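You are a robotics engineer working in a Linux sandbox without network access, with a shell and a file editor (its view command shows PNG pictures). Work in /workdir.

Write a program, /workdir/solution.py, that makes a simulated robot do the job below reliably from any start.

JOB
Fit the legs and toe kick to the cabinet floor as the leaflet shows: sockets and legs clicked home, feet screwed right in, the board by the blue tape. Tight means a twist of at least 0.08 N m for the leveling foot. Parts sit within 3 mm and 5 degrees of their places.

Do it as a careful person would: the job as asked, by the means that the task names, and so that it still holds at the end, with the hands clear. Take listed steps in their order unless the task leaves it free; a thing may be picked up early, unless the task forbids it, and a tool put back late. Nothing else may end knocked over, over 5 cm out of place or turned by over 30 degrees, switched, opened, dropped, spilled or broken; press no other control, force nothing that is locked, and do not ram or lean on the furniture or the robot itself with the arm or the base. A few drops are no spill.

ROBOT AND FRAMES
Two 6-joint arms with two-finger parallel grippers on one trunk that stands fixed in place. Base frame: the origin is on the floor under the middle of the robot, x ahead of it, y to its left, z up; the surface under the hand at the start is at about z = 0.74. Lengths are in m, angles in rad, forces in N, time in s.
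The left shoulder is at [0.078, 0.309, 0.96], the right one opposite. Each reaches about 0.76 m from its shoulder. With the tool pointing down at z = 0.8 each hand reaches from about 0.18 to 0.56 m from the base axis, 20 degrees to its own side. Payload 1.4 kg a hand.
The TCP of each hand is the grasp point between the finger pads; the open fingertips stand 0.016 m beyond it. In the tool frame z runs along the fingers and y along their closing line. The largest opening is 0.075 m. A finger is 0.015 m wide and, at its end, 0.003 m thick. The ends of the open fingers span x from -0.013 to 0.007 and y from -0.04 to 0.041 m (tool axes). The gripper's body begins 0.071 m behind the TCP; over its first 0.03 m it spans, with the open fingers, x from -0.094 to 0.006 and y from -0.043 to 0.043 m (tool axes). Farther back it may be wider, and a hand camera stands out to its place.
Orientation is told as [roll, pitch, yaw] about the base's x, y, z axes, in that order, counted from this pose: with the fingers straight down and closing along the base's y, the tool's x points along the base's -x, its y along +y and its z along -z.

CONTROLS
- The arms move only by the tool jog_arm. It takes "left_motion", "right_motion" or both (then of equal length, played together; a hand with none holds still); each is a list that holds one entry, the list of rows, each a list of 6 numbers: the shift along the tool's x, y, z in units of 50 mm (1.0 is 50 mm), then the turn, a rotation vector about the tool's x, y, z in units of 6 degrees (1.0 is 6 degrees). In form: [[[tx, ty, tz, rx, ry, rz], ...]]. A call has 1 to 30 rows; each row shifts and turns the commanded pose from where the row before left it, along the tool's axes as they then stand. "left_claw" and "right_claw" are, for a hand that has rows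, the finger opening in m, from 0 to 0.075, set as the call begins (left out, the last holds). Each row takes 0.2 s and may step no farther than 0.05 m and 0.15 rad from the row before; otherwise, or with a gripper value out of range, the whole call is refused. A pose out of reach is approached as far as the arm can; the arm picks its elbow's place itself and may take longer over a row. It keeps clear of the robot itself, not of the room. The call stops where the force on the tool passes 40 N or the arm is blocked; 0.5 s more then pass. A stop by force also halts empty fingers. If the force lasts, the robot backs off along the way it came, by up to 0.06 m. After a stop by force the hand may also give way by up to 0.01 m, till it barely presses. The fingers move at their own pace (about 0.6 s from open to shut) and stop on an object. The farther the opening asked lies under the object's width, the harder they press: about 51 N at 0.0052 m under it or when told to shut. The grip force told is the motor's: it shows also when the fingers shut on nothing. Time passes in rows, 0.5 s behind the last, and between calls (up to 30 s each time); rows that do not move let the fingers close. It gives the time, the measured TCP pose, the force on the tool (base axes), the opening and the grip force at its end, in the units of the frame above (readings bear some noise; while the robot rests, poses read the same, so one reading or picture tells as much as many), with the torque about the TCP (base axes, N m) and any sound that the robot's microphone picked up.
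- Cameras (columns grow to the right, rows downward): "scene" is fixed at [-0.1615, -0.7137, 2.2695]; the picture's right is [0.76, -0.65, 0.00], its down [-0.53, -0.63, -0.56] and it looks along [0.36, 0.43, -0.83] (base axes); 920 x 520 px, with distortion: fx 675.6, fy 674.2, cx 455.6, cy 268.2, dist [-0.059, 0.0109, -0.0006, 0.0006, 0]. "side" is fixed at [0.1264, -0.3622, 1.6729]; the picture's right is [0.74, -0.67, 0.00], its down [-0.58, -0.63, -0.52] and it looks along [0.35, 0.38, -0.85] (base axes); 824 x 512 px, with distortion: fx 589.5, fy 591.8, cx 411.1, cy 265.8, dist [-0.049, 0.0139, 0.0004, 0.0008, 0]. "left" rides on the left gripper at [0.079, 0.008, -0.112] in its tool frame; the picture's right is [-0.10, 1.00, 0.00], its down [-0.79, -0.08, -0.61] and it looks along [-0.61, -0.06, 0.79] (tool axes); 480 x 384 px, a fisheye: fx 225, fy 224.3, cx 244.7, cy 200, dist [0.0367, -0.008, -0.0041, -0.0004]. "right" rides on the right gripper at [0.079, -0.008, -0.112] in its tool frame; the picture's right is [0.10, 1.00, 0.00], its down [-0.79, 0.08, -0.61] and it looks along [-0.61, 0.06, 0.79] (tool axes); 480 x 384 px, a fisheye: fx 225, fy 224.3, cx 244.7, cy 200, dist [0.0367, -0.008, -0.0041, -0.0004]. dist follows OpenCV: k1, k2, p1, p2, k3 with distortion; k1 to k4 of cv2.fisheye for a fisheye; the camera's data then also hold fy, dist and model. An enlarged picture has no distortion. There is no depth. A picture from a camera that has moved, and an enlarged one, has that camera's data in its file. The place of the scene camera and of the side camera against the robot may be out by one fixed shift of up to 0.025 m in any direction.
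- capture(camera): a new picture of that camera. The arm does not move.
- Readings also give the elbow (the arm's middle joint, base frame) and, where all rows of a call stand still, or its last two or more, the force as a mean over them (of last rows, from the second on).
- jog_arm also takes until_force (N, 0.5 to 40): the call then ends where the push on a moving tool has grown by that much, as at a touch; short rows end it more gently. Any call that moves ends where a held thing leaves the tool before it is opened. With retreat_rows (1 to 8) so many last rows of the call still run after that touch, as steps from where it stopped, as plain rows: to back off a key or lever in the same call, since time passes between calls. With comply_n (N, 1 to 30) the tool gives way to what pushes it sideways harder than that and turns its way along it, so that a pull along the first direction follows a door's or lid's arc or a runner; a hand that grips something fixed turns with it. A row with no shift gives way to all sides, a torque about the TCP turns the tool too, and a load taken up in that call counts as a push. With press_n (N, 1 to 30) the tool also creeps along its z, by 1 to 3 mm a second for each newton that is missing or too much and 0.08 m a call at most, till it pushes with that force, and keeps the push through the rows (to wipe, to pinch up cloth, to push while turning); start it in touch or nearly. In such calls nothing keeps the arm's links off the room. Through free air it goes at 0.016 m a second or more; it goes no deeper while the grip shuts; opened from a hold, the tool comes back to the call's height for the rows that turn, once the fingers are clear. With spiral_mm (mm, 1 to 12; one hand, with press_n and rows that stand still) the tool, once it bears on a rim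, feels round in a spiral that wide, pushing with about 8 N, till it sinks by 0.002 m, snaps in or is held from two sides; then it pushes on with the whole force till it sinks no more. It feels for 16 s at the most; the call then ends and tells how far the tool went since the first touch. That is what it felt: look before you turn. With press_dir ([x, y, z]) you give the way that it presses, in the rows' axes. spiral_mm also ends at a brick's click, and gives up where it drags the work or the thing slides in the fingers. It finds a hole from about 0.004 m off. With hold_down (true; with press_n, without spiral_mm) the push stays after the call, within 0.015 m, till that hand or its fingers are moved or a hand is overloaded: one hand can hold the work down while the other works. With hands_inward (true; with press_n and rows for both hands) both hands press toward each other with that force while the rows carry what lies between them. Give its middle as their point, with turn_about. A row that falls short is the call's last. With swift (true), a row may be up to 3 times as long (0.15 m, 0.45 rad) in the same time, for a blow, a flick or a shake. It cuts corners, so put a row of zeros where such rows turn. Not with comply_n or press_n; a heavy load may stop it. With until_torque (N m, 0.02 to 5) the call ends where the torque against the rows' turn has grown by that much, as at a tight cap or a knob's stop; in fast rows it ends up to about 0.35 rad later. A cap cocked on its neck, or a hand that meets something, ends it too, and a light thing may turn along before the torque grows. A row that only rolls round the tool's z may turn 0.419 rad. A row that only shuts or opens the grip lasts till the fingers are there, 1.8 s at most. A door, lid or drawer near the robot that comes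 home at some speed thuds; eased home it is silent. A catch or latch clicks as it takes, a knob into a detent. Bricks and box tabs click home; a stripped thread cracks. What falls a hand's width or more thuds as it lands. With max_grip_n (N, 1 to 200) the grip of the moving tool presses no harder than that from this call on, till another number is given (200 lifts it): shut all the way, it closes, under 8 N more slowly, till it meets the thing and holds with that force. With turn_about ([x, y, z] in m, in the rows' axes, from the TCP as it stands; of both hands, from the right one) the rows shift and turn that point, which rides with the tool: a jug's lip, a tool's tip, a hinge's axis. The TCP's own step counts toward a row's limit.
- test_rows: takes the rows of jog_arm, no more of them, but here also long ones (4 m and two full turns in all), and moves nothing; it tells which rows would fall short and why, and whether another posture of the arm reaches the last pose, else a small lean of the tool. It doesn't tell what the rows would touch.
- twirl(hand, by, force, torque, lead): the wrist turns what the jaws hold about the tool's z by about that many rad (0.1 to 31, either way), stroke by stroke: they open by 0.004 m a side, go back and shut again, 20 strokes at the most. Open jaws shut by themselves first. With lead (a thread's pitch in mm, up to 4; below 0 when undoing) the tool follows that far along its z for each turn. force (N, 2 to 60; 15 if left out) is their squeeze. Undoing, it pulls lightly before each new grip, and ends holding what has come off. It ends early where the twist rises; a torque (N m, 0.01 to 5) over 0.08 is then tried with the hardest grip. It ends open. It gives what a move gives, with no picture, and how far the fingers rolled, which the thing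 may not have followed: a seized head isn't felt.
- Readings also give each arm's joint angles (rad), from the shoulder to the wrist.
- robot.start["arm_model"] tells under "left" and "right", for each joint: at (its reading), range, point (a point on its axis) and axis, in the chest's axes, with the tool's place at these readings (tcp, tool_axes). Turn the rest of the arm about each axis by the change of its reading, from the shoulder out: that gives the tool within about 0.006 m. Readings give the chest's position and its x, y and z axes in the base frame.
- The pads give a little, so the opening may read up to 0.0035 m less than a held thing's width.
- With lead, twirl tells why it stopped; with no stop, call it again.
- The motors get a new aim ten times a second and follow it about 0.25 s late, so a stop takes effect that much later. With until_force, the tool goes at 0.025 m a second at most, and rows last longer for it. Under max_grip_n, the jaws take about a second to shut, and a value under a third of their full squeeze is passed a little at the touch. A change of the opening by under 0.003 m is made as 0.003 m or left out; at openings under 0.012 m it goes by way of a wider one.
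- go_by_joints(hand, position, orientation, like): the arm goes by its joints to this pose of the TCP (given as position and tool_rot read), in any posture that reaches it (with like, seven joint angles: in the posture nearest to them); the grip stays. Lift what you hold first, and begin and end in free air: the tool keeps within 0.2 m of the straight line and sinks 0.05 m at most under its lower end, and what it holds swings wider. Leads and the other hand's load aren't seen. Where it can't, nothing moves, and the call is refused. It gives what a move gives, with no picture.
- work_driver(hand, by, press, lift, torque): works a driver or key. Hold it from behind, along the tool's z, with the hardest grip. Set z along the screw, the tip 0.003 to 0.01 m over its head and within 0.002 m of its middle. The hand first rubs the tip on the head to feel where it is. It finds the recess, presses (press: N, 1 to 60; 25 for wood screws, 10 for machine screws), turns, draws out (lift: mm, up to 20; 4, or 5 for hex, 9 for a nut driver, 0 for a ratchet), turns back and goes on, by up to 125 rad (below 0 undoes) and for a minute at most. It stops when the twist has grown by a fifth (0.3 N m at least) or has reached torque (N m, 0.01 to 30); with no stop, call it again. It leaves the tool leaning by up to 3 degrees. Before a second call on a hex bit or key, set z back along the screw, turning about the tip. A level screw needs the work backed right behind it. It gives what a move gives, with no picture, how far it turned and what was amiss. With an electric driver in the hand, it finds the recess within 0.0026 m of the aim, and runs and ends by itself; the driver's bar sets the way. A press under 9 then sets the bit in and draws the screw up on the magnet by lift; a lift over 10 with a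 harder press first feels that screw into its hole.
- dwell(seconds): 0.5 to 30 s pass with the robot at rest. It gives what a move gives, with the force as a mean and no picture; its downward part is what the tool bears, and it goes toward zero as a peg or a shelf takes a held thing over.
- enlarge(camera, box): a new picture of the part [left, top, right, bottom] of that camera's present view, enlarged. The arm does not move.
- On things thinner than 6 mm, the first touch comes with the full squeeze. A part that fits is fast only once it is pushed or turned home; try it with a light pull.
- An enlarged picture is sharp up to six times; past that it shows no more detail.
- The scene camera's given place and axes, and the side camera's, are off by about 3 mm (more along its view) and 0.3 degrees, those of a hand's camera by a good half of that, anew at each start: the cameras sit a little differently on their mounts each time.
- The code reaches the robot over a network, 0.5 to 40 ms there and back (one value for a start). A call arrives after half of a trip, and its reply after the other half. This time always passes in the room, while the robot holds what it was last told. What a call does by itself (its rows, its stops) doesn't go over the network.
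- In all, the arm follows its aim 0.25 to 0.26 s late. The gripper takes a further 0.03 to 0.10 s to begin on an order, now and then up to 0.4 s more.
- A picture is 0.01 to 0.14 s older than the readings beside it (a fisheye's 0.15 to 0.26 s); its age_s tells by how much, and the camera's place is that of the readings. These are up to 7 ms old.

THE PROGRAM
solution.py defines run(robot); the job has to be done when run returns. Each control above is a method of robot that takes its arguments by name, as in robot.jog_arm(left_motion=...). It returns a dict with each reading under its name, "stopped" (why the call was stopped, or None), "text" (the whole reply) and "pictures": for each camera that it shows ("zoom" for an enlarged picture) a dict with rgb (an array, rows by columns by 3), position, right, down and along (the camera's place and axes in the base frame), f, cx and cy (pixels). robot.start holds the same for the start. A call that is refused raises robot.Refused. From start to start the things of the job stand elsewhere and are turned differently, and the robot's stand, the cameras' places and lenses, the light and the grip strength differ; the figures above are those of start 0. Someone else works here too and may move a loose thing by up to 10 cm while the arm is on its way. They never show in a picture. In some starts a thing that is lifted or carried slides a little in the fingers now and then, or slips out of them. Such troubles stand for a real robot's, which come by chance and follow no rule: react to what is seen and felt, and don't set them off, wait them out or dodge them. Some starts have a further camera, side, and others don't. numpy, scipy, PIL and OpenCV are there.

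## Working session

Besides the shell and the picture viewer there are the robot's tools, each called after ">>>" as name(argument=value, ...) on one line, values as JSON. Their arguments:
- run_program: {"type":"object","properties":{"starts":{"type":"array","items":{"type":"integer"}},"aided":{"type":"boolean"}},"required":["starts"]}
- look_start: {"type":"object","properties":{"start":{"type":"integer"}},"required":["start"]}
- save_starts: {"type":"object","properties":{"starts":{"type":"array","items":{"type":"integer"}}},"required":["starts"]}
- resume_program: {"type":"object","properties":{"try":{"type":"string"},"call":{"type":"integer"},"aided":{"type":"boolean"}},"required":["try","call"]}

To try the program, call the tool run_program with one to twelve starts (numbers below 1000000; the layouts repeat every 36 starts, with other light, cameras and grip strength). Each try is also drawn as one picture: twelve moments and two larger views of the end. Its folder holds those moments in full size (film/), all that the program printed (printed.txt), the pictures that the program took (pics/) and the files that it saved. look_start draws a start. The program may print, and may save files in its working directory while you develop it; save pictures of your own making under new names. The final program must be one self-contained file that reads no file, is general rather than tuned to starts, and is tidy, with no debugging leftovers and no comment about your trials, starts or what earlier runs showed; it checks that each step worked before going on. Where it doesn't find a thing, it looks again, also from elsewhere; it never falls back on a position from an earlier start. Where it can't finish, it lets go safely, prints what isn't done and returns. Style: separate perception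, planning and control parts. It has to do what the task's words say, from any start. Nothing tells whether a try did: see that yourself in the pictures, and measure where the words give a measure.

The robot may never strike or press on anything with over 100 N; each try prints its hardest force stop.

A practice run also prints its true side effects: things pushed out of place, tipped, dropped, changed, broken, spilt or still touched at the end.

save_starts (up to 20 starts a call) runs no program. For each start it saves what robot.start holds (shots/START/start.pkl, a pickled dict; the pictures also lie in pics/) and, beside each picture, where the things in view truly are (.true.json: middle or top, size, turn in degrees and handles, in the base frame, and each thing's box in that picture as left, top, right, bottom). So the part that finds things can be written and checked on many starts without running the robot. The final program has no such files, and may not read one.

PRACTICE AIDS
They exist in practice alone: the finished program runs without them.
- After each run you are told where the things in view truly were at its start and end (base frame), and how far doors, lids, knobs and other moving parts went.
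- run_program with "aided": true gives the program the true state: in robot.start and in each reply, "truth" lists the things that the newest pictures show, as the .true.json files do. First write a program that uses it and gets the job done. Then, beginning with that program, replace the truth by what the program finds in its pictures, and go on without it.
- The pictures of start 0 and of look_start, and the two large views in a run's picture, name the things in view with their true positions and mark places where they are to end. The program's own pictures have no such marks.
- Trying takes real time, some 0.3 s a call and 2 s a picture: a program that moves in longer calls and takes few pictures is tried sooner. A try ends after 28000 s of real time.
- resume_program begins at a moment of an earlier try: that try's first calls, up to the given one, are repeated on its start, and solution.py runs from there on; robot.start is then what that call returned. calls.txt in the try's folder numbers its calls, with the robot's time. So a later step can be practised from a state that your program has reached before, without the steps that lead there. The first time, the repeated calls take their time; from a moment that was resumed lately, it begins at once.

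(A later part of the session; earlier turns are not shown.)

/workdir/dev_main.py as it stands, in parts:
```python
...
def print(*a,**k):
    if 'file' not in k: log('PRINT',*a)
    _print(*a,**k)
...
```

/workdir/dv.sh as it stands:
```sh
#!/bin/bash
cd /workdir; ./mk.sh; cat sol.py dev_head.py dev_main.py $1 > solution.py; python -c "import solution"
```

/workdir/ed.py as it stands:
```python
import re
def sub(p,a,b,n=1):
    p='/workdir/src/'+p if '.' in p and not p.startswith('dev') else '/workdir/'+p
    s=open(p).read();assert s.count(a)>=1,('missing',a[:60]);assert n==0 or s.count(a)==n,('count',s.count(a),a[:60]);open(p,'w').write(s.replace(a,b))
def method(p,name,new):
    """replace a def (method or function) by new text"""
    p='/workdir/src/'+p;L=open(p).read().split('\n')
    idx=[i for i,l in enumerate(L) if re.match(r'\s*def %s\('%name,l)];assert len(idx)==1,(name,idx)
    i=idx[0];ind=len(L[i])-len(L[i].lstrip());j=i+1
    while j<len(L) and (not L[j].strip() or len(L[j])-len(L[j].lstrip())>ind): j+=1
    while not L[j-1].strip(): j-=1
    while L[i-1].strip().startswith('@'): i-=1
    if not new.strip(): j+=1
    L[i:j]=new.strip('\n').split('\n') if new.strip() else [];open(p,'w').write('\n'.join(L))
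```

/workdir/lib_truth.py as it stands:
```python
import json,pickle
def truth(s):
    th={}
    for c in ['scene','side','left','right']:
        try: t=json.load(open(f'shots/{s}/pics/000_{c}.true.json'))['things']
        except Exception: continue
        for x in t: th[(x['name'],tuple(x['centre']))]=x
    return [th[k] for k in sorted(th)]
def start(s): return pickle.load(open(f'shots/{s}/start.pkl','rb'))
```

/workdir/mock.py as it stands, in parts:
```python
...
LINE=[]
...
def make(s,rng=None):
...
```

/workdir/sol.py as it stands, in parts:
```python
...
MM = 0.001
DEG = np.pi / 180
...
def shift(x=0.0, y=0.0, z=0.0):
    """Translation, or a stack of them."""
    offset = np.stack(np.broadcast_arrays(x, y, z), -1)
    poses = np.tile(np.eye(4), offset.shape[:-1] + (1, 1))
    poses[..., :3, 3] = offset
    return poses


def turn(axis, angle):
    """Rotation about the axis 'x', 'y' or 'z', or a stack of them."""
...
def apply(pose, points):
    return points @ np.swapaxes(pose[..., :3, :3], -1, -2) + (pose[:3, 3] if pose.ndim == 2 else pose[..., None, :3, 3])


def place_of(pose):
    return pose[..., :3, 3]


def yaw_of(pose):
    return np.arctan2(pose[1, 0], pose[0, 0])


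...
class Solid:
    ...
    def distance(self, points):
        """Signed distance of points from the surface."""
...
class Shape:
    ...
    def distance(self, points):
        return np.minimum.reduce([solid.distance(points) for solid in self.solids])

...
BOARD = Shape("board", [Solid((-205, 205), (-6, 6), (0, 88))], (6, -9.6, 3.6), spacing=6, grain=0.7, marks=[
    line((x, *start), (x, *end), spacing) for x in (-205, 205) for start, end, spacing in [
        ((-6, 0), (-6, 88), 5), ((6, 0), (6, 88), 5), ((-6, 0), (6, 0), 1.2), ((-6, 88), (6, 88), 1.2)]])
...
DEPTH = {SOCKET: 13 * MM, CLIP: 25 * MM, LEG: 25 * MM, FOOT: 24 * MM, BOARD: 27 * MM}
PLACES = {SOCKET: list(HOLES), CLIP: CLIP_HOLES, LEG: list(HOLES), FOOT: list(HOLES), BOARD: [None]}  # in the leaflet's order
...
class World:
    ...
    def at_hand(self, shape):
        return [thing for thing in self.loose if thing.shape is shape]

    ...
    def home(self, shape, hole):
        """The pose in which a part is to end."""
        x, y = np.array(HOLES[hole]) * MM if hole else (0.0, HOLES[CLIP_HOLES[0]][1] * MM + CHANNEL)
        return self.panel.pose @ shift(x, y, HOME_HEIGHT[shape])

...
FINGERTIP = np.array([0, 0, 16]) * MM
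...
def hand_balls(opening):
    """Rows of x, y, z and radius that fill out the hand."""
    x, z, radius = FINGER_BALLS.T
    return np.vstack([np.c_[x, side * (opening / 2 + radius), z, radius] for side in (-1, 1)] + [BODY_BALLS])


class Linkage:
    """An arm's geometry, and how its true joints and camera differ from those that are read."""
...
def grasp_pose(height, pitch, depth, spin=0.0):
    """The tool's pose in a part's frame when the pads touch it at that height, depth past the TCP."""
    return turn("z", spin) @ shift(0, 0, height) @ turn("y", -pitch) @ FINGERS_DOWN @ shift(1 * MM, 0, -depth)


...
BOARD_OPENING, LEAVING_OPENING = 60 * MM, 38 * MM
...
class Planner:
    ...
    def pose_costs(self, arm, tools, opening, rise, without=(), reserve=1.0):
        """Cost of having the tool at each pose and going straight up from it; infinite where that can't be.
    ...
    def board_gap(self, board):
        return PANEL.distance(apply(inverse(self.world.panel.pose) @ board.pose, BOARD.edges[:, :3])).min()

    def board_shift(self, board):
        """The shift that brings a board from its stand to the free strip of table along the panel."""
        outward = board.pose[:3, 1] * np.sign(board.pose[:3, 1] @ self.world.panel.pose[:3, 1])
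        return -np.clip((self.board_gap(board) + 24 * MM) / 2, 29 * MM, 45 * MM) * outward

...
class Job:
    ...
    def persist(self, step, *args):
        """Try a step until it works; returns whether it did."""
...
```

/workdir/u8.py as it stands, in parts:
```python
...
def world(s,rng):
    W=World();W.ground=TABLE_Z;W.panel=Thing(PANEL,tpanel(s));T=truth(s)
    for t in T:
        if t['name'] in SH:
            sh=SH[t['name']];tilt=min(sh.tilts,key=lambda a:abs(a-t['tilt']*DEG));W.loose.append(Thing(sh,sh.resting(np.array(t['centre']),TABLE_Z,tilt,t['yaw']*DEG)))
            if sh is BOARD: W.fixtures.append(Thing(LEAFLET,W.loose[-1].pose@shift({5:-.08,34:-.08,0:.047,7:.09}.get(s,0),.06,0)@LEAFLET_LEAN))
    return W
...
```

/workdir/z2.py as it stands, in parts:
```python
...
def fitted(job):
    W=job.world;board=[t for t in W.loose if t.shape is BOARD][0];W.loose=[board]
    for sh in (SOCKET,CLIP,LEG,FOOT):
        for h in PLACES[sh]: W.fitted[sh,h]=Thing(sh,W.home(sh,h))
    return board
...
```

```bash
cd /workdir; cat src/c_plan.py
```

```text
# ======================================================================================
# Planning
# ======================================================================================

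SLACK = 0.08  # joint travel kept in reserve
ROUTE_GAP = 23 * MM  # room that a travelling arm wants, for it sags and cuts corners
HOVER = 30 * MM  # height from which a part is approached
CAMERA = np.array([79, 0, -112]) * MM  # about where the hand's camera sits in the tool frame


def grasp_pose(height, pitch, depth, spin=0.0):
    """The tool's pose in a part's frame when the pads touch it at that height, depth past the TCP."""
    return turn("z", spin) @ shift(0, 0, height) @ turn("y", -pitch) @ FINGERS_DOWN @ shift(1 * MM, 0, -depth)


class Grasps:
    """The ways to hold a shape. poses[hold, spin] is the tool's pose in the shape's frame.

    A hold fixes the band that is gripped and the pitch of the fingers against the shape's axis. A band is given by
    its height, its width, the depth of the pads' touch (all in millimetres) and an extra cost. A round shape may be
    taken and set down at any spin about its axis; for another, the spin is part of the hold.
    """

    def __init__(self, shape, bands, pitches):
        holds = list(itertools.product(bands, pitches))
        poses = np.array([grasp_pose(height * MM, pitch * DEG, depth * MM, SPINS) for (height, _, depth, _), pitch in holds])
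        widths, costs = np.array([(width * MM, extra) for (_, width, _, extra), _ in holds]).T
        if not shape.round:
            poses, costs, widths = poses.reshape(-1, 1, 4, 4), costs.repeat(len(SPINS)), widths.repeat(len(SPINS))
        free = []
        for pose, width in zip(poses[:, 0], widths):
            balls = hand_balls(width + 6 * MM)
            free.append((shape.distance(apply(pose, balls[:, :3])) - balls[:, 3]).min() > 1.5 * MM)
        self.poses, self.costs, self.widths = poses[free], costs[free], widths[free]
        self.blind = unit(place_of(self.poses[:, 0] @ shift(*CAMERA)) - shape.middle)[:, 2] > np.cos(15 * DEG)  # it hides its own place


SPINS = np.arange(0, 360, 15) * DEG
PITCHES = [-50, -40, -30, -20, -10, 0, 10, 20, 28, 36, 44, 50, 55, 59, 64]
SIDEWAYS = [-135, -120, -105, -90, -75, -60, 70, 80, 90, 105, 120, 130, 140, 150]
GRASPS = {
    SOCKET: Grasps(SOCKET, [(33, 42, 6, 0), (36, 42, 9, 0.3), (16, 54, 10, 5)], PITCHES + SIDEWAYS + [180]),
    FOOT: Grasps(FOOT, [(31.5, 50.5, 5, 0), (33, 50.5, 11, 1.5), (12, 22, 10, 5)], PITCHES + SIDEWAYS + [180]),
    LEG: Grasps(LEG, [(64, 32, 4, -0.6), (52, 32, 4, -0.8), (66, 32, 7, 0.2), (54, 32, 7, 0.1), (36, 32, 7, 0.3), (15, 32, 7, 0.6),
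                      (60, 32, 12, 3), (28, 32, 12, 3)], PITCHES + SIDEWAYS),
    CLIP: Grasps(CLIP, [(11.5, 51, 7, -1.2), (14, 51, 7, 0), (9, 51, 7, 1), (15, 51, 11, 2.5)], PITCHES + SIDEWAYS + [-145, 160]),
}
STAGES = [(x, y) for x in (-100, -50, 0, 50, 100) for y in (-85, -20, 45)] + [(-165, 0), (165, 0)]
WIDE_STAGES = [(-60, -45), (60, -45), (-60, 35), (60, 35)]
BORES = {CLIP: (21.5 * MM, 18 * MM), SOCKET: (16.4 * MM, 43 * MM), FOOT: (15.7 * MM, 38 * MM), LEG: (11.5 * MM, 80 * MM)}
BOARD_OPENING, LEAVING_OPENING = 60 * MM, 38 * MM
HANDLING = 4.0  # cost of setting a part down and taking it again


def squared(thing):
    """The pose of a thing; a round one that is not upright is spun so that its y axis is level."""
    axis = thing.pose[:3, 2]
    if not thing.shape.round or abs(axis[2]) > 0.97:
        return thing.pose
    return shift(*place_of(thing.pose)) @ turn("z", np.arctan2(axis[1], axis[0])) @ turn("y", np.arccos(axis[2]))


def spun_like(pose, model):
    """The pose, spun about its z axis to come as near as it can to the model's orientation."""
    result = moved(model, np.r_[0, 0, 0, turn_between(model[:3, 2], pose[:3, 2])])
    result[:3, 3] = place_of(pose)
    return result


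@dataclass
class Load:
    """A thing in the hand, with its pose in the tool frame."""
    thing: Thing
    seat: np.ndarray
    width: float


@dataclass
class Move:
    """One hand takes a thing by a grasp and brings it to the goal: its home, or else a stage on the way."""
    cost: float
    arm: object
    thing: Thing
    grasp: np.ndarray
    width: float
    goal: np.ndarray
    final: bool


def opening_for(width, tight=False):
    return min(WIDEST, width + (10 if tight else 20) * MM)


PARKED = np.array([-1.0, -0.15, 1.8, 1.25, np.pi / 2, 0.0])


def link_balls(linkage, joints):
    """Centres and radii of balls along the forearm and the wrist."""
    places = linkage.joint_places(joints)
    shares = np.array([(1, 0, 0), (0.75, 0.25, 0), (0.5, 0.5, 0), (0.25, 0.75, 0), (0, 1, 0), (0, 0, 1)])
    return shares @ places, np.full(len(shares), 42 * MM)


def upper_arm_gaps(linkage, joints, points, radii):
    """For each row of joints, the least gap between an upper arm and that row of balls."""
    shoulder = linkage.base - 50 * MM * UP
    centres = shoulder + np.linspace(0, 1, 5)[:, None] * (linkage.joint_places(joints)[..., :1, :] - shoulder)
    distances = np.linalg.norm(points[..., None, :] - centres[..., None, :, :], axis=-1) - np.array([72, 72, 50, 50, 50]) * MM
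    return (distances.min(-1) - radii).min(-1)


def own_gaps(linkage, joints, opening):
    """How far the hand is from where the robot holds it back from its trunk or its upper arm; for that it goes by its readings."""
    balls, body = hand_balls(opening), slice(2 * len(FINGER_BALLS) - 1, None)
    points = apply(linkage.forward(joints), balls[:, :3])
    return np.minimum((ROBOT_BEAM.distance(points) - balls[:, 3]).min(-1) - 9 * MM,
                      upper_arm_gaps(linkage, joints, points[..., body, :], balls[body, 3]) - 2 * MM)


class Planner:
    def __init__(self, world, arms):
        self.world, self.arms = world, arms
        self.random = np.random.default_rng(1)

    def clearance(self, arm, joints, opening, without=(), load=None, limit=40 * MM, alone=False):
        """For each row of joints, the least gap between the arm, with its load, and everything else.

        If it is to work alone, the other arm is thought to be parked.
        """
        tools = arm.linkage.true_pose(joints)
        balls = hand_balls(opening)
        balls[len(FINGER_BALLS) * 2:, 3] += 4 * MM
        if load:
            edges = load.thing.shape.edges[:, :3]
            balls = np.vstack([balls, np.pad(apply(load.seat, edges[::1 + len(edges) // 150]), ((0, 0), (0, 1)))])
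        links, link_radii = link_balls(arm.linkage, joints)
        points = np.concatenate([apply(tools, balls[:, :3]), links], 1)
        radii = np.broadcast_to(np.r_[balls[:, 3], link_radii], points.shape[:2])
        heights = points[..., 2] - radii
        gaps = np.clip(heights - self.world.ground, np.minimum(heights - TABLE_Z, 3 * MM), limit)
        low, high = points.min((0, 1)), points.max((0, 1))
        for thing in self.world.things(without):
            corners = apply(thing.pose, thing.shape.corners)
            start, end = corners.min(0) - limit - 45 * MM, corners.max(0) + limit + 45 * MM
            if (start < high).all() and (end > low).all():
                near = ((points > start) & (points < end)).all(-1)
                gap = thing.shape.distance(apply(inverse(thing.pose), points[near])) - radii[near]
                gaps[near] = np.minimum(gaps[near], gap)
        points, radii = (values[:, 2 * len(FINGER_BALLS) - 1:] for values in (points, radii))
        other = next(other for other in self.arms if other is not arm)
        posture = PARKED if alone and not other.load else other.joints
        other_hand = apply(other.linkage.true_pose(posture), np.vstack([BODY_BALLS[[1, 10, 12, 14, 19], :3], np.zeros(3)]))
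        distances = np.linalg.norm(points[:, :, None] - np.vstack([link_balls(other.linkage, posture)[0], other_hand]), axis=-1)
        return np.min([gaps.min(1), own_gaps(arm.linkage, joints, opening),
                       upper_arm_gaps(arm.linkage, joints, points[:, :-len(link_radii)], radii[:, :-len(link_radii)]),
                       upper_arm_gaps(other.linkage, posture, points, radii), (distances.min(2) - radii).min(1) - 50 * MM], 0)

    def pose_costs(self, arm, tools, opening, rise, without=(), reserve=1.0):
        """Cost of having the tool at each pose and going straight up from it; infinite where that can't be.

        A plan keeps the whole reserve of joint travel and room; a move that is under way may use some of it up.
        """
        joints = arm.linkage.read_joints(np.stack([tools, shift(0, 0, rise / 2) @ tools, shift(0, 0, rise) @ tools]))
        room = arm.linkage.slack(joints).min(0)
        costs, able = np.full(room.shape, np.inf), (room > reserve * SLACK) & (tools[..., 2, 2] < -0.3)
        if able.any():
            joints = joints[:, able]
            gaps = self.clearance(arm, joints.reshape(-1, 6), opening, without, limit=12 * MM, alone=True).reshape(3, -1).min(0)
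            bend = joints[..., 2].min(0) - Linkage.BEND
            lean = np.arccos(-tools[able][:, 2, 2].clip(-1, 1))
            awkward = (6 * np.maximum(0.35 - room[able], 0) ** 2 + 8 * np.maximum(0.8 - bend, 0) ** 2 + 80 * np.maximum(0.45 - bend, 0) ** 2
                       + 0.1 * joints[0, :, 5] ** 2 + 0.5 * (joints[0, :, 4] - np.pi / 2) ** 2 + (lean / (40 * DEG)) ** 2)
            costs[able] = np.where(gaps > (3 * reserve - 1.5) * MM, awkward + ((12 * MM - gaps) / (6 * MM)) ** 2, np.inf)
        return costs

    def roomy_costs(self, arm, tools, width, rise, without=(), reserve=1.0):
        """Costs of tool poses round a thing of that width, and the opening that goes with each."""
        openings = np.array([opening_for(width), opening_for(width, tight=True)])
        costs = np.array([self.pose_costs(arm, tools, opening, rise, without, reserve) for opening in openings])
        costs[1] += 1.5
        return costs.min(0), openings[costs.argmin(0)]

    @staticmethod
    def press_costs(arm, tools, home):
        """Cost of pressing a part home with the tool at each pose: the motors' aim leads far in the soft wrist, and needs room for that."""
        joints = arm.linkage.read_joints(tools)
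        gives = Linkage.MOTOR_GIVE * arm.linkage.torques(joints, -28 * UP, place_of(inverse(tools) @ home))
        lacking = (np.abs(gives) - arm.linkage.room(joints, gives))[..., 3:].max(-1) + 0.01
        return 60 * np.maximum(lacking, 0) + np.maximum(4 * MM - own_gaps(arm.linkage, joints + gives, 40 * MM), 0) / (3 * MM)

    def grasp_costs(self, arm, thing, pose, rise, tight=False):
        """Cost of each hold and spin on the thing, were it at the pose."""
        grasps = GRASPS[thing.shape]
        costs = np.full(grasps.poses.shape[:2], np.inf)
        for width in np.unique(grasps.widths):
            rows = grasps.widths == width
            tools = pose @ grasps.poses[rows]
            costs[rows] = (self.roomy_costs(arm, tools, width, rise, [thing])[0] if tight else
                           self.pose_costs(arm, tools, opening_for(width), rise, [thing]))
        middle = apply(pose, thing.shape.middle)
        sights = place_of(pose @ grasps.poses @ shift(*CAMERA)).reshape(-1, 3) - middle
        return costs + 15 * (ROBOT_BEAM.entry(middle, sights, -15 * MM) < 1).reshape(costs.shape)

    def stages(self, thing, lying=False):
        """Free poses on the panel in which a part can be set down."""
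        shape, poses = thing.shape, []
        if shape is BOARD:
            return [level(self.world.panel.pose, PANEL_Z)]
        rests = [rest for rest in shape.rests if 1 < lean_of(rest) < 3] if lying else shape.rests[:1]
        yaws = np.arange(0, 360, 30 if lying else 360 if shape.round else 45) * DEG
        for spot, rest, yaw in itertools.product(WIDE_STAGES if lying else STAGES, rests, yaws):
            pose = shape.resting(apply(self.world.panel.pose, np.r_[spot, 0] * MM), PANEL_Z, rest, yaw)
            points = apply(pose, shape.corners)
            if all(other.shape.distance(apply(inverse(other.pose), points)).min() > 20 * MM
                   for other in self.world.things([thing, self.world.panel])):
                poses.append(pose)
        return poses

    def next_move(self, things, home, shuffle=0.0):
        """The first move on the cheapest way of one of the things to the home pose, by up to three stages; None if there is none.

        Costs are shaken by the shuffle, so that another way is tried after a setback.
        """
        sample_part, shape = things[0], things[0].shape
        grasps = GRASPS[shape]

        def table(thing, pose, rise, tight=False):
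            costs = np.array([self.grasp_costs(arm, thing, pose, rise, tight) for arm in self.arms])
            return costs + shuffle * (self.random.random(costs.shape) + self.random.random(costs.shape[:2] + (1,)))

        takes = np.array([table(thing, squared(thing), HOVER, True) for thing in things]) + grasps.costs[:, None]
        goals = [home]
        fits = table(sample_part, home, DEPTH[shape] + 20 * MM, True)
        if shape in CLICKING:
            fits += [self.press_costs(arm, home @ grasps.poses, home) for arm in self.arms]
        puts = [fits.min(-1) + grasps.blind * DEPTH[shape] / (15 * MM)]
        ahead = [1.5 * puts[0]]
        for lying in (False, True):
            if (takes.min(-1)[:, None] + ahead).min() < HANDLING * (1.5 + lying):
                break
            stages = self.stages(sample_part, lying)
            goals += stages
            puts += [table(sample_part, pose, HOVER).min(-1) + lying for pose in stages]
            ahead = np.array([1.5 * puts[0]] + [np.inf + put for put in puts[1:]])
            for _ in range(3):
                onward = (np.array(puts) + grasps.costs + ahead.min(0)).min((1, 2))
                ahead[1:] = (np.array(puts) + HANDLING + onward[:, None, None])[1:]
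        totals = takes + np.min(ahead, 0)[..., None]
        if np.isinf(totals.min()):
            return None
        which, side, hold, spin = np.unravel_index(totals.argmin(), totals.shape)
        goal = np.array(ahead)[:, side, hold].argmin()
        things[which].pose = squared(things[which])
        return Move(totals.min(), self.arms[side], things[which], grasps.poses[hold, spin], grasps.widths[hold], goals[goal], goal == 0)

    def spin_for(self, arm, goal, rise, pressed=False):
        """The goal pose of the arm's load, spun as suits the arm best, and the opening with which to let go there."""
        load = arm.load
        goals = goal @ turn("z", np.arange(0, 360, 5 if load.thing.shape.round else 360) * DEG)
        costs, openings = self.roomy_costs(arm, goals @ inverse(load.seat), load.width, rise, reserve=0.0)
        if pressed:
            costs += self.press_costs(arm, goals @ inverse(load.seat), goal)
        if np.isinf(costs.min()):
            raise Setback(f"the {load.thing.shape.name} sits awry in the hand")
        return goals[costs.argmin()], openings[costs.argmin()]

    def resting_place(self, arm):
        """The stage on which the arm can best set its load down."""
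< truncated lines 271-319 >
...oints)).min() for other in self.world.things([thing]))
                costs = (sum(self.pose_costs(arm, poses, 0.0, 25 * MM, [thing]) for poses in (tools, shift(*draw) @ tools))
                         + 300 * max(8 * MM - gap, 0) - 30 * length + 4 * abs(aside) + short / MM + self.random.random(len(tools)))
                if costs.min() < best[0]:
                    best = costs.min(), thing, arm, tools[costs.argmin()], draw
        if len(best) == 1:
            raise Setback(f"a {things[0].shape.name} is out of reach")
        return best[1:]

    def panel_pull(self, board=None):
        """An arm, the pose in which its shut fingers hook the panel, and the shift that draws the panel nearer.

        That brings the board's place well within reach, and makes room to stand a board that has to be drawn out of its stand.
        None where the panel is near enough as it lies, or may not move any more.
        """
        panel = self.world.panel
        across = panel.pose[:3, 1]
        far = min((place_of(self.world.home(BOARD, None)) - arm.linkage.base for arm in self.arms), key=np.linalg.norm) @ across
        wanted = max(far - 0.505, 54 * MM - self.board_gap(board) if board else 0.0)
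        allowed = 38 * MM - np.linalg.norm(place_of(panel.pose) - self.world.panel_origin)
        others = np.vstack([apply(thing.pose, thing.shape.edges[:, :3])
                            for thing in self.world.things([panel, *self.world.fitted.values()])])
        lengths = [length for length in np.arange(min(wanted, allowed), 8 * MM, -5 * MM)
                   if PANEL.distance(apply(inverse(shift(*-length * across) @ panel.pose), others)).min() > 8 * MM]
        best = (np.inf,)
        for arm in self.arms if lengths else ():
            bearing = np.arctan2(*(apply(panel.pose, np.array([0, 0.135, 0])) - arm.linkage.base)[1::-1])
            choices = np.array(list(itertools.product((-12, 0, 12), (145, 149, 153, 157), range(10, 56, 5), range(-90, 91, 30))))
            along, behind, pitch, roll = (choices * [MM, MM, DEG, DEG]).T
            tips = place_of(panel.pose @ shift(along, behind, -12 * MM))
            tools = shift(*tips.T) @ turn("z", bearing) @ turn("y", -pitch) @ FINGERS_DOWN @ shift(*-FINGERTIP) @ turn("z", roll)
            costs = self.pose_costs(arm, tools, 0.0, 25 * MM) + 100 * (behind - 0.145) + (pitch / (25 * DEG)) ** 2 + 40 * np.abs(along)
            if costs.min() < best[0]:
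                best = costs.min(), arm, tools[costs.argmin()], -lengths[0] * across
        return best[1:] or None

    def board_move(self, board):
        """The board's move, and the skewed grasp with which it is first taken; None if it is out of reach.

        Far out, the fingers can't stand parallel to the board: it is pinched askew, between the tip of one finger
        and the pad of the other, and swings into line.
        """
        best, balls, home = (np.inf,), hand_balls(BOARD_OPENING), self.world.home(BOARD, None)
        skews, leans = np.arange(-40, 41, 2) * DEG, np.arange(-8, 8.1, 1) * DEG
        depths = np.interp(np.abs(skews), [0, 20 * DEG], [30 * MM, 23 * MM])  # of the lower fingertip under the board's top
        pivots = shift(0, 0, 88 * MM - depths / 2)
        inward = shift(0, 0, (depths * np.cos(skews) - 12 * MM * np.abs(np.sin(skews))) / 2 - FINGERTIP[2])
        holds = itertools.product(self.arms, np.arange(-120, 121, 30) * MM, (0, np.pi), np.arange(-20, 61, 10) * DEG)
        for arm, along, spin, pitch in holds:
            hand = shift(along, 0, 0) @ grasp_pose(0, pitch, 0, spin)
            grasps, pinches = pivots @ hand @ inward, pivots @ turn("x", skews) @ hand @ inward
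            takes = self.pose_costs(arm, board.pose @ pinches, BOARD_OPENING, 30 * MM, [board]) + np.abs(skews) / (3 * DEG)
            takes[(BOARD.distance(apply(pinches, balls[:, :3])) - balls[:, 3]).min(1) < 4 * MM] = np.inf
            if np.isfinite(takes.min()):
                grasp, goals = grasps[takes.argmin()], home @ turn("x", leans)
                puts = self.pose_costs(arm, goals @ grasp, LEAVING_OPENING, DEPTH[BOARD] + 8 * MM, [board]) + (leans / (2 * DEG)) ** 2
                cost = puts.min() + takes.min() + (along / (35 * MM)) ** 2 + (pitch / (25 * DEG)) ** 2 + self.random.random() / 2
                if cost < best[0]:
                    best = cost, Move(cost, arm, board, grasp, 12 * MM, goals[puts.argmin()], True), pinches[takes.argmin()]
        return best[1:] or None

    def board_lean(self, arm):
        """The least lean against its home with which the arm can put in the board that it holds."""
        leans = turn("x", np.arange(-8, 8.1, 0.5) * DEG)
        tools = self.world.home(BOARD, None) @ leans @ inverse(arm.load.seat)
        costs = self.pose_costs(arm, tools, LEAVING_OPENING, DEPTH[BOARD] + 8 * MM, reserve=0.5) + (leans[:, 2, 1] / (1.5 * DEG)) ** 2
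        if np.isinf(costs.min()):
            raise Setback("the board sits awry in the hand")
        return leans[costs.argmin()]

    def board_gap(self, board):
        return PANEL.distance(apply(inverse(self.world.panel.pose) @ board.pose, BOARD.edges[:, :3])).min()

    def board_shift(self, board):
        """The shift that brings a board from its stand to the free strip of table along the panel."""
        outward = board.pose[:3, 1] * np.sign(board.pose[:3, 1] @ self.world.panel.pose[:3, 1])
        return -np.clip((self.board_gap(board) + 24 * MM) / 2, 29 * MM, 45 * MM) * outward

    def end_holds(self, board):
        """Two arms, each with its pose in the board's frame: one pinches an end of the board and the other presses on the other end.

        The pinch comes from the side with upright pads, so that it can't tilt the board, however skewed it is. The shut
        fingers that press lie right across their end.
        """
        pinches, touches, overlap = [], [], 12 * MM
        for arm in self.arms:
            side, near = np.sign([board.pose[1, 0] * arm.linkage.base[1], apply(inverse(board.pose), arm.linkage.base)[1]])
            edge = shift(side * 205 * MM, -near * 6 * MM, 66 * MM)

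            def cheapest(tools, opening, costs):
                costs = costs + sum(self.pose_costs(arm, pose @ tools, opening, 28 * MM, [board], reserve=0.7)
                                    for pose in (board.pose, shift(*self.board_shift(board)) @ board.pose))
                return costs.min(), (arm, tools[costs.argmin()])

            skew, pitch, spin = np.array(list(itertools.product(range(0, 41, 2), range(44, 73, 4), (0, 180)))).T * DEG
            middle = shift(-side * overlap, near * (6 * MM + overlap * np.sin(skew) / 2) / np.cos(skew), 0)
            tools = edge @ turn("z", side * near * skew) @ middle @ turn("y", side * pitch) @ turn("z", spin) @ FINGERS_DOWN
            pinches.append(cheapest(tools @ shift(*-FINGERTIP), BOARD_OPENING, (skew / (12 * DEG)) ** 2))
            lean, toe = np.array(list(itertools.product(range(30, 66, 5), (4, 8, 12)))).T * DEG
            tools = edge @ turn("x", -near * lean) @ turn("y", side * toe) @ turn("z", (1 - side) * np.pi / 2) @ FINGERS_DOWN
            touches.append(cheapest(tools @ shift(-7 * MM, 0, -4 * MM), 0.0, (toe / (8 * DEG)) ** 2))
        (first, pinch), (second, touch) = min(zip(pinches, touches[::-1]), key=lambda pair: pair[0][0] + pair[1][0])
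        if np.isinf(first + second):
            raise Setback("the hands can't reach the board's ends")
        return pinch, touch

    def ring_touch(self, arm, hole):
        """The pose, in the frame of a clip's home, in which the arm's shut fingertips touch the back of its ring; None if there is none."""
        home = self.world.home(CLIP, hole)
        choices = np.array(list(itertools.product((0, -15, 15), range(-45, 46, 15), range(20, 71, 10), range(-120, 121, 30))))
        side, heading, pitch, roll = choices.T * DEG
        tools = turn("z", np.pi / 2 + heading) @ turn("y", -pitch) @ FINGERS_DOWN @ turn("z", roll)
        corners = apply(tools, SHUT_TIPS)
        weights = np.exp(corners[..., 1:2] / MM)
        tips = (weights * corners).sum(1) / weights.sum(1)
        tools = turn("z", side) @ shift(*(np.array([0, -25.5, 12]) * MM - tips).T) @ tools
        touched = [self.world.fitted.get((shape, hole)) for shape in (SOCKET, CLIP)]
        costs = (sum(self.pose_costs(arm, home @ shift(0, -back * MM, -6 * MM) @ tools, 0.0, 20 * MM) for back in (5, 15))
                 + self.pose_costs(arm, home @ shift(0, 3 * MM, -2 * MM) @ tools, 0.0, 0.0, touched)
                 + (side / (15 * DEG)) ** 2 + 0.3 * heading ** 2)
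        return tools[costs.argmin()] if np.isfinite(costs.min()) else None

    def ring_touches(self):
        """Rounds in which both clips' rings are touched: in one by a hand each if that can be, else one after the other."""
        touches = {(arm, hole): touch for arm in self.arms for hole in CLIP_HOLES if (touch := self.ring_touch(arm, hole)) is not None}
        pairs = list(zip(self.arms, CLIP_HOLES))
        if all(pair in touches for pair in pairs):
            return [{pair: touches[pair] for pair in pairs}]
        return [{pair: touches[pair]} for hole in CLIP_HOLES for pair in [pair for pair in touches if pair[1] == hole][:1]]

    @staticmethod
    def above(arm, tool, rise):
        """The tool's pose, raised by as much of the rise as the arm can."""
        poses = shift(0, 0, np.linspace(0, rise, 12)) @ tool
        slack = arm.linkage.slack(arm.linkage.read_joints(poses))
        return poses[np.flatnonzero(slack >= min(SLACK / 2, slack[0]))[-1]]

    def way_up(self, arm, rise):
        """The pose to which the hand rises from where it is; at the end of the arm's reach its fingers lean outward on the way."""
        tips = apply(arm.pose, FINGERTIP)
        axis = unit(np.cross(tips - arm.linkage.base, UP))
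        leaned = [moved(arm.pose, np.r_[0, 0, 0, lean * axis], tips) for lean in np.arange(4, 21, 4) * DEG]
        tools = [arm.pose] + [tool for tool in leaned if arm.linkage.slack(arm.linkage.read_joints(tool)) > 0]
        return max((self.above(arm, tool, rise) for tool in tools), key=lambda tool: apply(tool, FINGERTIP)[2].round(5))

    def route(self, arm, goal, opening):
        """Joint angles along a free way from where the arm is to the goal's joint angles, with the gaps on it."""
        linkage, start = arm.linkage, arm.joints

        def lifted(joints, rise, pull):
            pose = linkage.forward(joints)
            inward = unit((linkage.base - place_of(pose)) * [1, 1, 0])
            for extra in np.arange(0, 0.13, 0.02):
                result = linkage.backward(shift(*(rise * UP + (pull + extra) * inward)) @ pose)
                if linkage.slack(result) > min(SLACK, linkage.slack(joints)):
                    return result
            return joints

        def stretch(first, last):
            length = np.linalg.norm(place_of(linkage.forward(first)) - place_of(linkage.forward(last)))
            return np.linspace(first, last, 2 + int(np.abs(last - first).max() / 0.06 + 60 * length), endpoint=False)

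        def weigh(vias):
            """By how much a way is too tight, its cost, its joint angles and its gaps. A load is carried low, in case it falls."""
            way = np.vstack([*map(stretch, [start, *vias], [*vias, goal]), goal])
            tools, gaps = linkage.forward(way), self.clearance(arm, way, opening, load=arm.load)
            steps = np.linalg.norm(twist_between(tools[:-1], tools[1:]) * [1, 1, 1, 0.12, 0.12, 0.12], axis=1)
            drops = np.maximum(place_of(tools[1:] @ arm.load.seat)[:, 2] - TABLE_Z - 50 * MM, 0) if arm.load else 0.0
            from_ends, end_gaps = np.abs(np.cumsum(steps) - [[0], [steps.sum()]]), gaps[[0, -1], None]
            wanted = np.minimum((end_gaps + from_ends / 3).min(0), ROUTE_GAP)
            needed = np.minimum((end_gaps + np.maximum(from_ends - 40 * MM, 0) / 3).min(0) - 1.5 * MM, 5 * MM)
            nearness = ((40 * MM - gaps[1:]) / (9 * MM)) ** 2 + (np.maximum(wanted - gaps[1:], 0) / MM) ** 2
            tight = (needed - gaps[1:]).max()
            return max(tight, 0), steps @ (1 + nearness + drops / (12 * MM)), way, gaps

        ways = [weigh([])]
        if ways[0][3].min() < 35 * MM:
            lifts = [(0.02, 0), (0.045, 0), (0.08, 0), (0.13, 0), (0.08, 0.06), (0.16, 0.1)]
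            ends = [[lifted(joints, *lift) for lift in lifts] for joints in (start, goal)]
            ways += [weigh([a, b]) for a, b in zip(*ends)] + [weigh([a]) for a in ends[0][:4] + ends[1][:4]]
            for _ in range(60):
                if min(way[0] for way in ways) == 0:
                    break
                a, b = (end[self.random.integers(len(lifts))] for end in ends)
                middle = np.clip((a + b) / 2 + self.random.normal(0, 0.35, 6), linkage.low(a) + SLACK, Linkage.HIGH - SLACK)
                ways.append(weigh([a, middle, b]))
        tight, _, way, gaps = min(ways, key=lambda way: way[:2])
        if tight > 8 * MM:
            raise Setback(f"the {arm.side} arm has no free way")
        return way, gaps

    def viewpoint(self, arm, point, distance, bearing=0.0, slant=25 * DEG, roll=0.0, hiders=(), alone=True):
        """Joint angles from which the hand's camera shows the point clear of the fingers and of the hiders.

        The sight should run outward from the shoulder, turned by the bearing and slanted from the vertical.
        """
        outward = np.arctan2(*(point - arm.linkage.base)[1::-1])
        wishes = np.array([bearing, slant, roll, distance])
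        offsets = np.array(list(itertools.product(np.arange(-60, 61, 15) * DEG, np.arange(-24, 49, 8) * DEG,
                                                  np.arange(-40, 41, 20) * DEG, distance * np.array([-0.3, -0.15, 0, 0.15, 0.3, 0.5]))))
        bearings, slants, rolls, distances = (wishes + offsets).T
        cameras = (shift(*point) @ turn("z", outward + bearings) @ turn("y", -slants) @ FINGERS_DOWN @ turn("z", np.pi / 2 + rolls)
                   @ shift(0, 0, -distances) @ turn("x", -22 * DEG))
        joints = arm.linkage.read_joints(cameras @ inverse(arm.mount))
        costs = ((offsets / [45 * DEG, 20 * DEG, 40 * DEG, 0.25 * distance]) ** 2).sum(1)
        costs += 25 * np.maximum(Linkage.BEND + 0.75 - joints[:, 2], 0) ** 2
        for thing in [*hiders, self.world.fixtures[0]]:
            local = inverse(thing.pose)
            costs += 10 * (thing.shape.entry(apply(local, point), (place_of(cameras) - point) @ thing.pose[:3, :3], -10 * MM) < 1)
        able = np.flatnonzero(arm.linkage.slack(joints) > 1.5 * SLACK)
        able = able[np.argsort(costs[able])[:150]]
        if len(able):
            gaps = self.clearance(arm, joints[able], WIDEST, load=arm.load, alone=alone)
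            if gaps.max() > 25 * MM:
                best = able[np.argmax(gaps > 25 * MM)]
                return costs[best], joints[best]
        return np.inf, None
```

```bash
cd /workdir; cat > m18.py <<'E'
import sys;sys.argv=['x']
from mock import *
s=18
for seed in (100,1,2,3):
    LINE.clear();job=make(s,np.random.default_rng(s+seed));job.TRIES=3;W=job.world
    job.persist(job.make_room)
    for shape,holes in PLACES.items():
        if shape is BOARD: continue
        for h in holes:
            t=W.at_hand(shape)[0];W.loose.remove(t);t.pose=W.home(shape,h);W.fitted[shape,h]=t;W.screwed.add(h)
    b=W.at_hand(BOARD)[0]
    print('before',b.middle,job.planner.board_gap(b),place_of(W.panel.pose),yaw_of(W.panel.pose)/DEG,yaw_of(b.pose)/DEG)
    job.persist(job.fit_board)
    print(seed,LINE,b.middle,job.planner.board_gap(b))
E
python m18.py
```

```text
before [0.668 0.12  0.784] 0.06865830325834626 [0.455 0.104 0.758] -89.0 -90.0
100 ['Pulll35/38', 'Bdraw', '<<Setback: the board could not be taken.>>', 'Bdraw', '<<Setback: the board could not be taken.>>', 'Bdraw', '<<Setback: the board could not be taken.>>'] [0.565 0.12  0.784] -0.008571428571428587
before [0.668 0.12  0.784] 0.06865830325834626 [0.455 0.104 0.758] -89.0 -90.0
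1 ['Pulll25/38', 'Bl x-2 p20 sk28 ln2', 'Bdraw', 'Bl x-1 p20 sk16 ln2', 'Bsqlr'] [0.573 0.106 0.811] 0.008790603019785001
before [0.668 0.12  0.784] 0.06865830325834626 [0.455 0.104 0.758] -89.0 -90.0
2 ['Pulll25/38', 'Bl x-2 p20 sk24 ln1', 'Bdraw', 'Bl x-1 p20 sk12 ln1', 'Bsqlr'] [0.573 0.106 0.811] 0.008790603019785001
before [0.668 0.12  0.784] 0.06865830325834626 [0.455 0.104 0.758] -89.0 -90.0
3 ['Pulll20/38', 'Bl x-30 p10 sk22 ln1', 'Bdraw', 'Bl x-1 p20 sk12 ln1', 'Bsqlr'] [0.573 0.106 0.811] 0.008790603019785001
```

```bash
cd /workdir; cat > m18.py <<'E'
import sys;sys.argv=['x']
from mock import *
s=18
for seed in (100,):
    LINE.clear();job=make(s,np.random.default_rng(s+seed));job.TRIES=3;W=job.world;P=job.planner
    job.persist(job.make_room)
    print([ (a.linkage.errors/Linkage.ERROR_SIZE).round(1) for a in job.arms],Linkage.ERROR_SIZE)
    for shape,holes in PLACES.items():
        if shape is BOARD: continue
        for h in holes:
            t=W.at_hand(shape)[0];W.loose.remove(t);t.pose=W.home(shape,h);W.fitted[shape,h]=t;W.screwed.add(h)
    board=W.at_hand(BOARD)[0];board.pose=shift(*P.board_shift(board))@board.pose;self=P
    best, balls, home = (np.inf,), hand_balls(BOARD_OPENING), self.world.home(BOARD, None)
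    skews, leans = np.arange(-40, 41, 2) * DEG, np.arange(-14, 14.1, 1) * DEG
    depths = np.interp(np.abs(skews), [0, 20 * DEG], [30 * MM, 23 * MM])  # of the lower fingertip under the board's top
    pivots = shift(0, 0, 88 * MM - depths / 2)
    inward = shift(0, 0, (depths * np.cos(skews) - 12 * MM * np.abs(np.sin(skews))) / 2 - FINGERTIP[2])
    holds = itertools.product(self.arms, np.arange(-120, 121, 30) * MM, (0, np.pi), np.arange(-20, 61, 10) * DEG)
    for arm, along, spin, pitch in holds:
        hand = shift(along, 0, 0) @ grasp_pose(0, pitch, 0, spin)
        grasps, pinches = pivots @ hand @ inward, pivots @ turn("x", skews) @ hand @ inward
        takes = self.pose_costs(arm, board.pose @ pinches, BOARD_OPENING, 30 * MM, [board]) + np.abs(skews) / (3 * DEG)
        takes[(BOARD.distance(apply(pinches, balls[:, :3])) - balls[:, 3]).min(1) < 4 * MM] = np.inf
        if np.isfinite(takes.min()):
            grasp, goals = grasps[takes.argmin()], home @ turn("x", leans)
            puts = self.pose_costs(arm, goals @ grasp, LEAVING_OPENING, DEPTH[BOARD] + 8 * MM, [board]) + (leans / (2 * DEG)) ** 2
            print(arm.side,along,spin,pitch/DEG,takes.min(),skews[takes.argmin()]/DEG,puts.min(),leans[puts.argmin()]/DEG)
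E
python m18.py
```

```text
[array([-0.5,  0.4,  0.1, -1.8,  0.3, -0.2, -0.5,  0.3, -1.2,  0.2,  0.4, -0.5,  0.4,  0.6, -0.8, -1.1, -0. ]), array([ 1.2,  1.4,  0.4, -1.5,  1.2,  0.9,  0.1, -0.9, -1. , -0.3,  0.9,  0.2,  0.1, -1. , -0.9, -0.2,  1.7])] [0.012 0.014 0.014 0.07  0.052 0.061 0.01  0.01  0.025 0.015 0.012 0.002 0.002 0.002 0.003 0.003 0.003]
left -0.12 0 -20.0 13.03340775918082 34.0 inf -14.0
left -0.12 0 -10.0 11.972451325408755 29.999999999999996 inf -14.0
left -0.09 0 -20.0 14.38899366028424 38.0 inf -14.0
left -0.09 0 -10.0 11.946107595486977 32.0 inf -14.0
left -0.09 0 0.0 10.412748342399155 28.0 49.99652254336428 14.0
left -0.09 0 10.0 9.602080601866458 26.0 36.99547798599651 12.0
left -0.09 0 20.0 9.929073047506428 24.0 26.550549052868902 10.0
left -0.09 3.141592653589793 29.999999999999996 13.124202939007915 29.999999999999996 inf -14.0
left -0.06 0 -20.0 15.844123526952401 40.0 inf -14.0
left -0.06 0 -10.0 13.008674623619678 34.0 inf -14.0
left -0.06 0 0.0 11.18921607237608 29.999999999999996 inf -14.0
left -0.06 0 10.0 10.14336053893686 26.0 43.504074982452025 13.0
left -0.06 0 20.0 9.614395884111959 24.0 31.68953969632381 11.0
left -0.06 0 29.999999999999996 9.561720401398901 24.0 26.455963139749244 10.0
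left -0.06 0 40.0 11.206131286048638 24.0 22.189687468023546 9.0
left -0.06 3.141592653589793 10.0 12.809459818659445 26.0 43.828404741045965 13.0
left -0.06 3.141592653589793 20.0 11.65466052215996 29.999999999999996 inf -14.0
left -0.06 3.141592653589793 29.999999999999996 13.77432608346589 34.0 inf -14.0
left -0.03 0 -10.0 14.339836800633078 38.0 inf -14.0
left -0.03 0 0.0 12.163640725867205 32.0 inf -14.0
left -0.03 0 10.0 10.814448817328314 28.0 inf -14.0
left -0.03 0 20.0 10.013352308426423 26.0 43.22793263067265 13.0
left -0.03 0 29.999999999999996 9.805410364112513 24.0 26.958251502772633 10.0
left -0.03 0 40.0 10.095698812874515 24.0 22.653895186974456 9.0
left -0.03 3.141592653589793 0.0 11.220089681913683 26.0 43.22035020856202 13.0
left -0.03 3.141592653589793 10.0 10.973780399052657 28.0 inf -14.0
left -0.03 3.141592653589793 20.0 12.558394672830424 32.0 inf -14.0
left 0.0 0 0.0 13.36834766061183 36.0 inf -14.0
left 0.0 0 10.0 11.75209350636226 32.0 inf -14.0
left 0.0 0 20.0 10.651777765588594 28.0 50.26573509453929 14.0
left 0.0 0 29.999999999999996 10.225118921220618 26.0 37.35164552601544 12.0
left 0.0 0 40.0 10.278564444318642 24.0 23.18521664841231 9.0
left 0.0 3.141592653589793 -20.0 10.093869675805998 26.0 26.417870170155588 10.0
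left 0.0 3.141592653589793 -10.0 10.0890531901815 26.0 37.149253069733284 12.0
left 0.0 3.141592653589793 0.0 10.659720858480359 28.0 50.37660494200592 14.0
left 0.0 3.141592653589793 10.0 11.92109815147656 29.999999999999996 inf -14.0
left 0.0 3.141592653589793 20.0 14.092053728083677 36.0 inf -14.0
left 0.03 0 0.0 14.839932477145323 40.0 inf -14.0
left 0.03 0 10.0 12.73112310839494 34.0 inf -14.0
left 0.03 0 20.0 11.454455816717871 29.999999999999996 inf -14.0
left 0.03 0 29.999999999999996 10.852168579004324 28.0 43.81160202920499 13.0
left 0.03 0 40.0 10.690467310198956 26.0 27.58131418769943 10.0
left 0.03 3.141592653589793 -20.0 10.588525608059763 26.0 31.749150981529404 11.0
left 0.03 3.141592653589793 -10.0 10.713850202397863 28.0 43.779513185017876 13.0
left 0.03 3.141592653589793 0.0 11.495596874462102 29.999999999999996 inf -14.0
left 0.03 3.141592653589793 10.0 13.071739589984277 34.0 inf -14.0
left 0.06 0 10.0 15.492655146873943 38.0 inf -14.0
left 0.06 0 20.0 12.500890334564469 32.0 inf -14.0
left 0.06 0 29.999999999999996 11.610282351354385 29.999999999999996 inf -14.0
left 0.06 0 40.0 11.310607198515083 28.0 37.93217832129837 12.0
left 0.06 3.141592653589793 -20.0 11.168521553213601 28.0 43.55179264778024 13.0
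left 0.06 3.141592653589793 -10.0 11.523701340035611 29.999999999999996 inf -14.0
left 0.06 3.141592653589793 0.0 12.584547819338177 32.0 inf -14.0
left 0.06 3.141592653589793 10.0 14.322223219975413 36.0 inf -14.0
left 0.09 0 20.0 15.860411070032507 36.0 inf -14.0
left 0.09 0 29.999999999999996 12.545038290965756 32.0 inf -14.0
left 0.09 0 40.0 12.063151828252982 29.999999999999996 44.63347968320109 13.0
left 0.09 3.141592653589793 -20.0 12.020512053696674 29.999999999999996 50.760704113808984 14.0
left 0.09 3.141592653589793 -10.0 12.57195898314505 32.0 inf -14.0
left 0.09 3.141592653589793 0.0 13.877389954014728 36.0 inf -14.0
left 0.12 0 40.0 13.002568068677956 32.0 inf -14.0
left 0.12 3.141592653589793 -20.0 13.109528032674154 34.0 inf -14.0
left 0.12 3.141592653589793 -10.0 13.854130944201945 36.0 inf -14.0
left 0.12 3.141592653589793 0.0 15.492458718741151 40.0 inf -14.0
right 0.06 3.141592653589793 40.0 14.933032604109705 36.0 inf -14.0
```

```bash
cd /workdir; python - <<'E'
from ed import sub
sub('c_plan.py','np.arange(-8, 8.1, 1) * DEG','np.arange(-11, 11.1, 1) * DEG')
sub('c_plan.py','np.arange(-8, 8.1, 0.5) * DEG','np.arange(-11, 11.1, 0.5) * DEG')
E
./dv.sh dev_1.py; cat dev_head.py
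```

```text
# ---------------------------------------------------------------- dev
import pickle,time,sys,traceback
np.set_printoptions(precision=4,suppress=True,linewidth=200)
class Spy:
    def __init__(s,robot):
        s.r=robot;s.start=robot.start;s.Refused=robot.Refused;s.n=0;s.truth=robot.start.get('truth');s.clock=robot.start.get('clock',0);s.pic=None;s.npic=0;s.last=None
    def __getattr__(s,name):
        f=getattr(s.r,name)
        def g(**k):
            assert s.n<G.get('cap',3000),'cap';r=f(**k);s.n+=1;s.clock=r.get('clock',s.clock);s.last=r
            if r.get('pictures'): s.pic=list(r['pictures'].values())[0];s.truth=r.get('truth');s.npic+=1
            return r
        return g
def packed(p):
    q=dict(p);q['rgb']=cv2.imencode('.jpg',np.asarray(p['rgb'],np.uint8),[cv2.IMWRITE_JPEG_QUALITY,97,cv2.IMWRITE_JPEG_SAMPLING_FACTOR,cv2.IMWRITE_JPEG_SAMPLING_FACTOR_444])[1];return q
def guarded(f):
    def g(robot):
        try: f(robot)
        except Exception as e:
            tb=traceback.extract_tb(e.__traceback__);print('CRASH',repr(e),[(t.name,t.lineno) for t in tb[-4:]])
    return g
```

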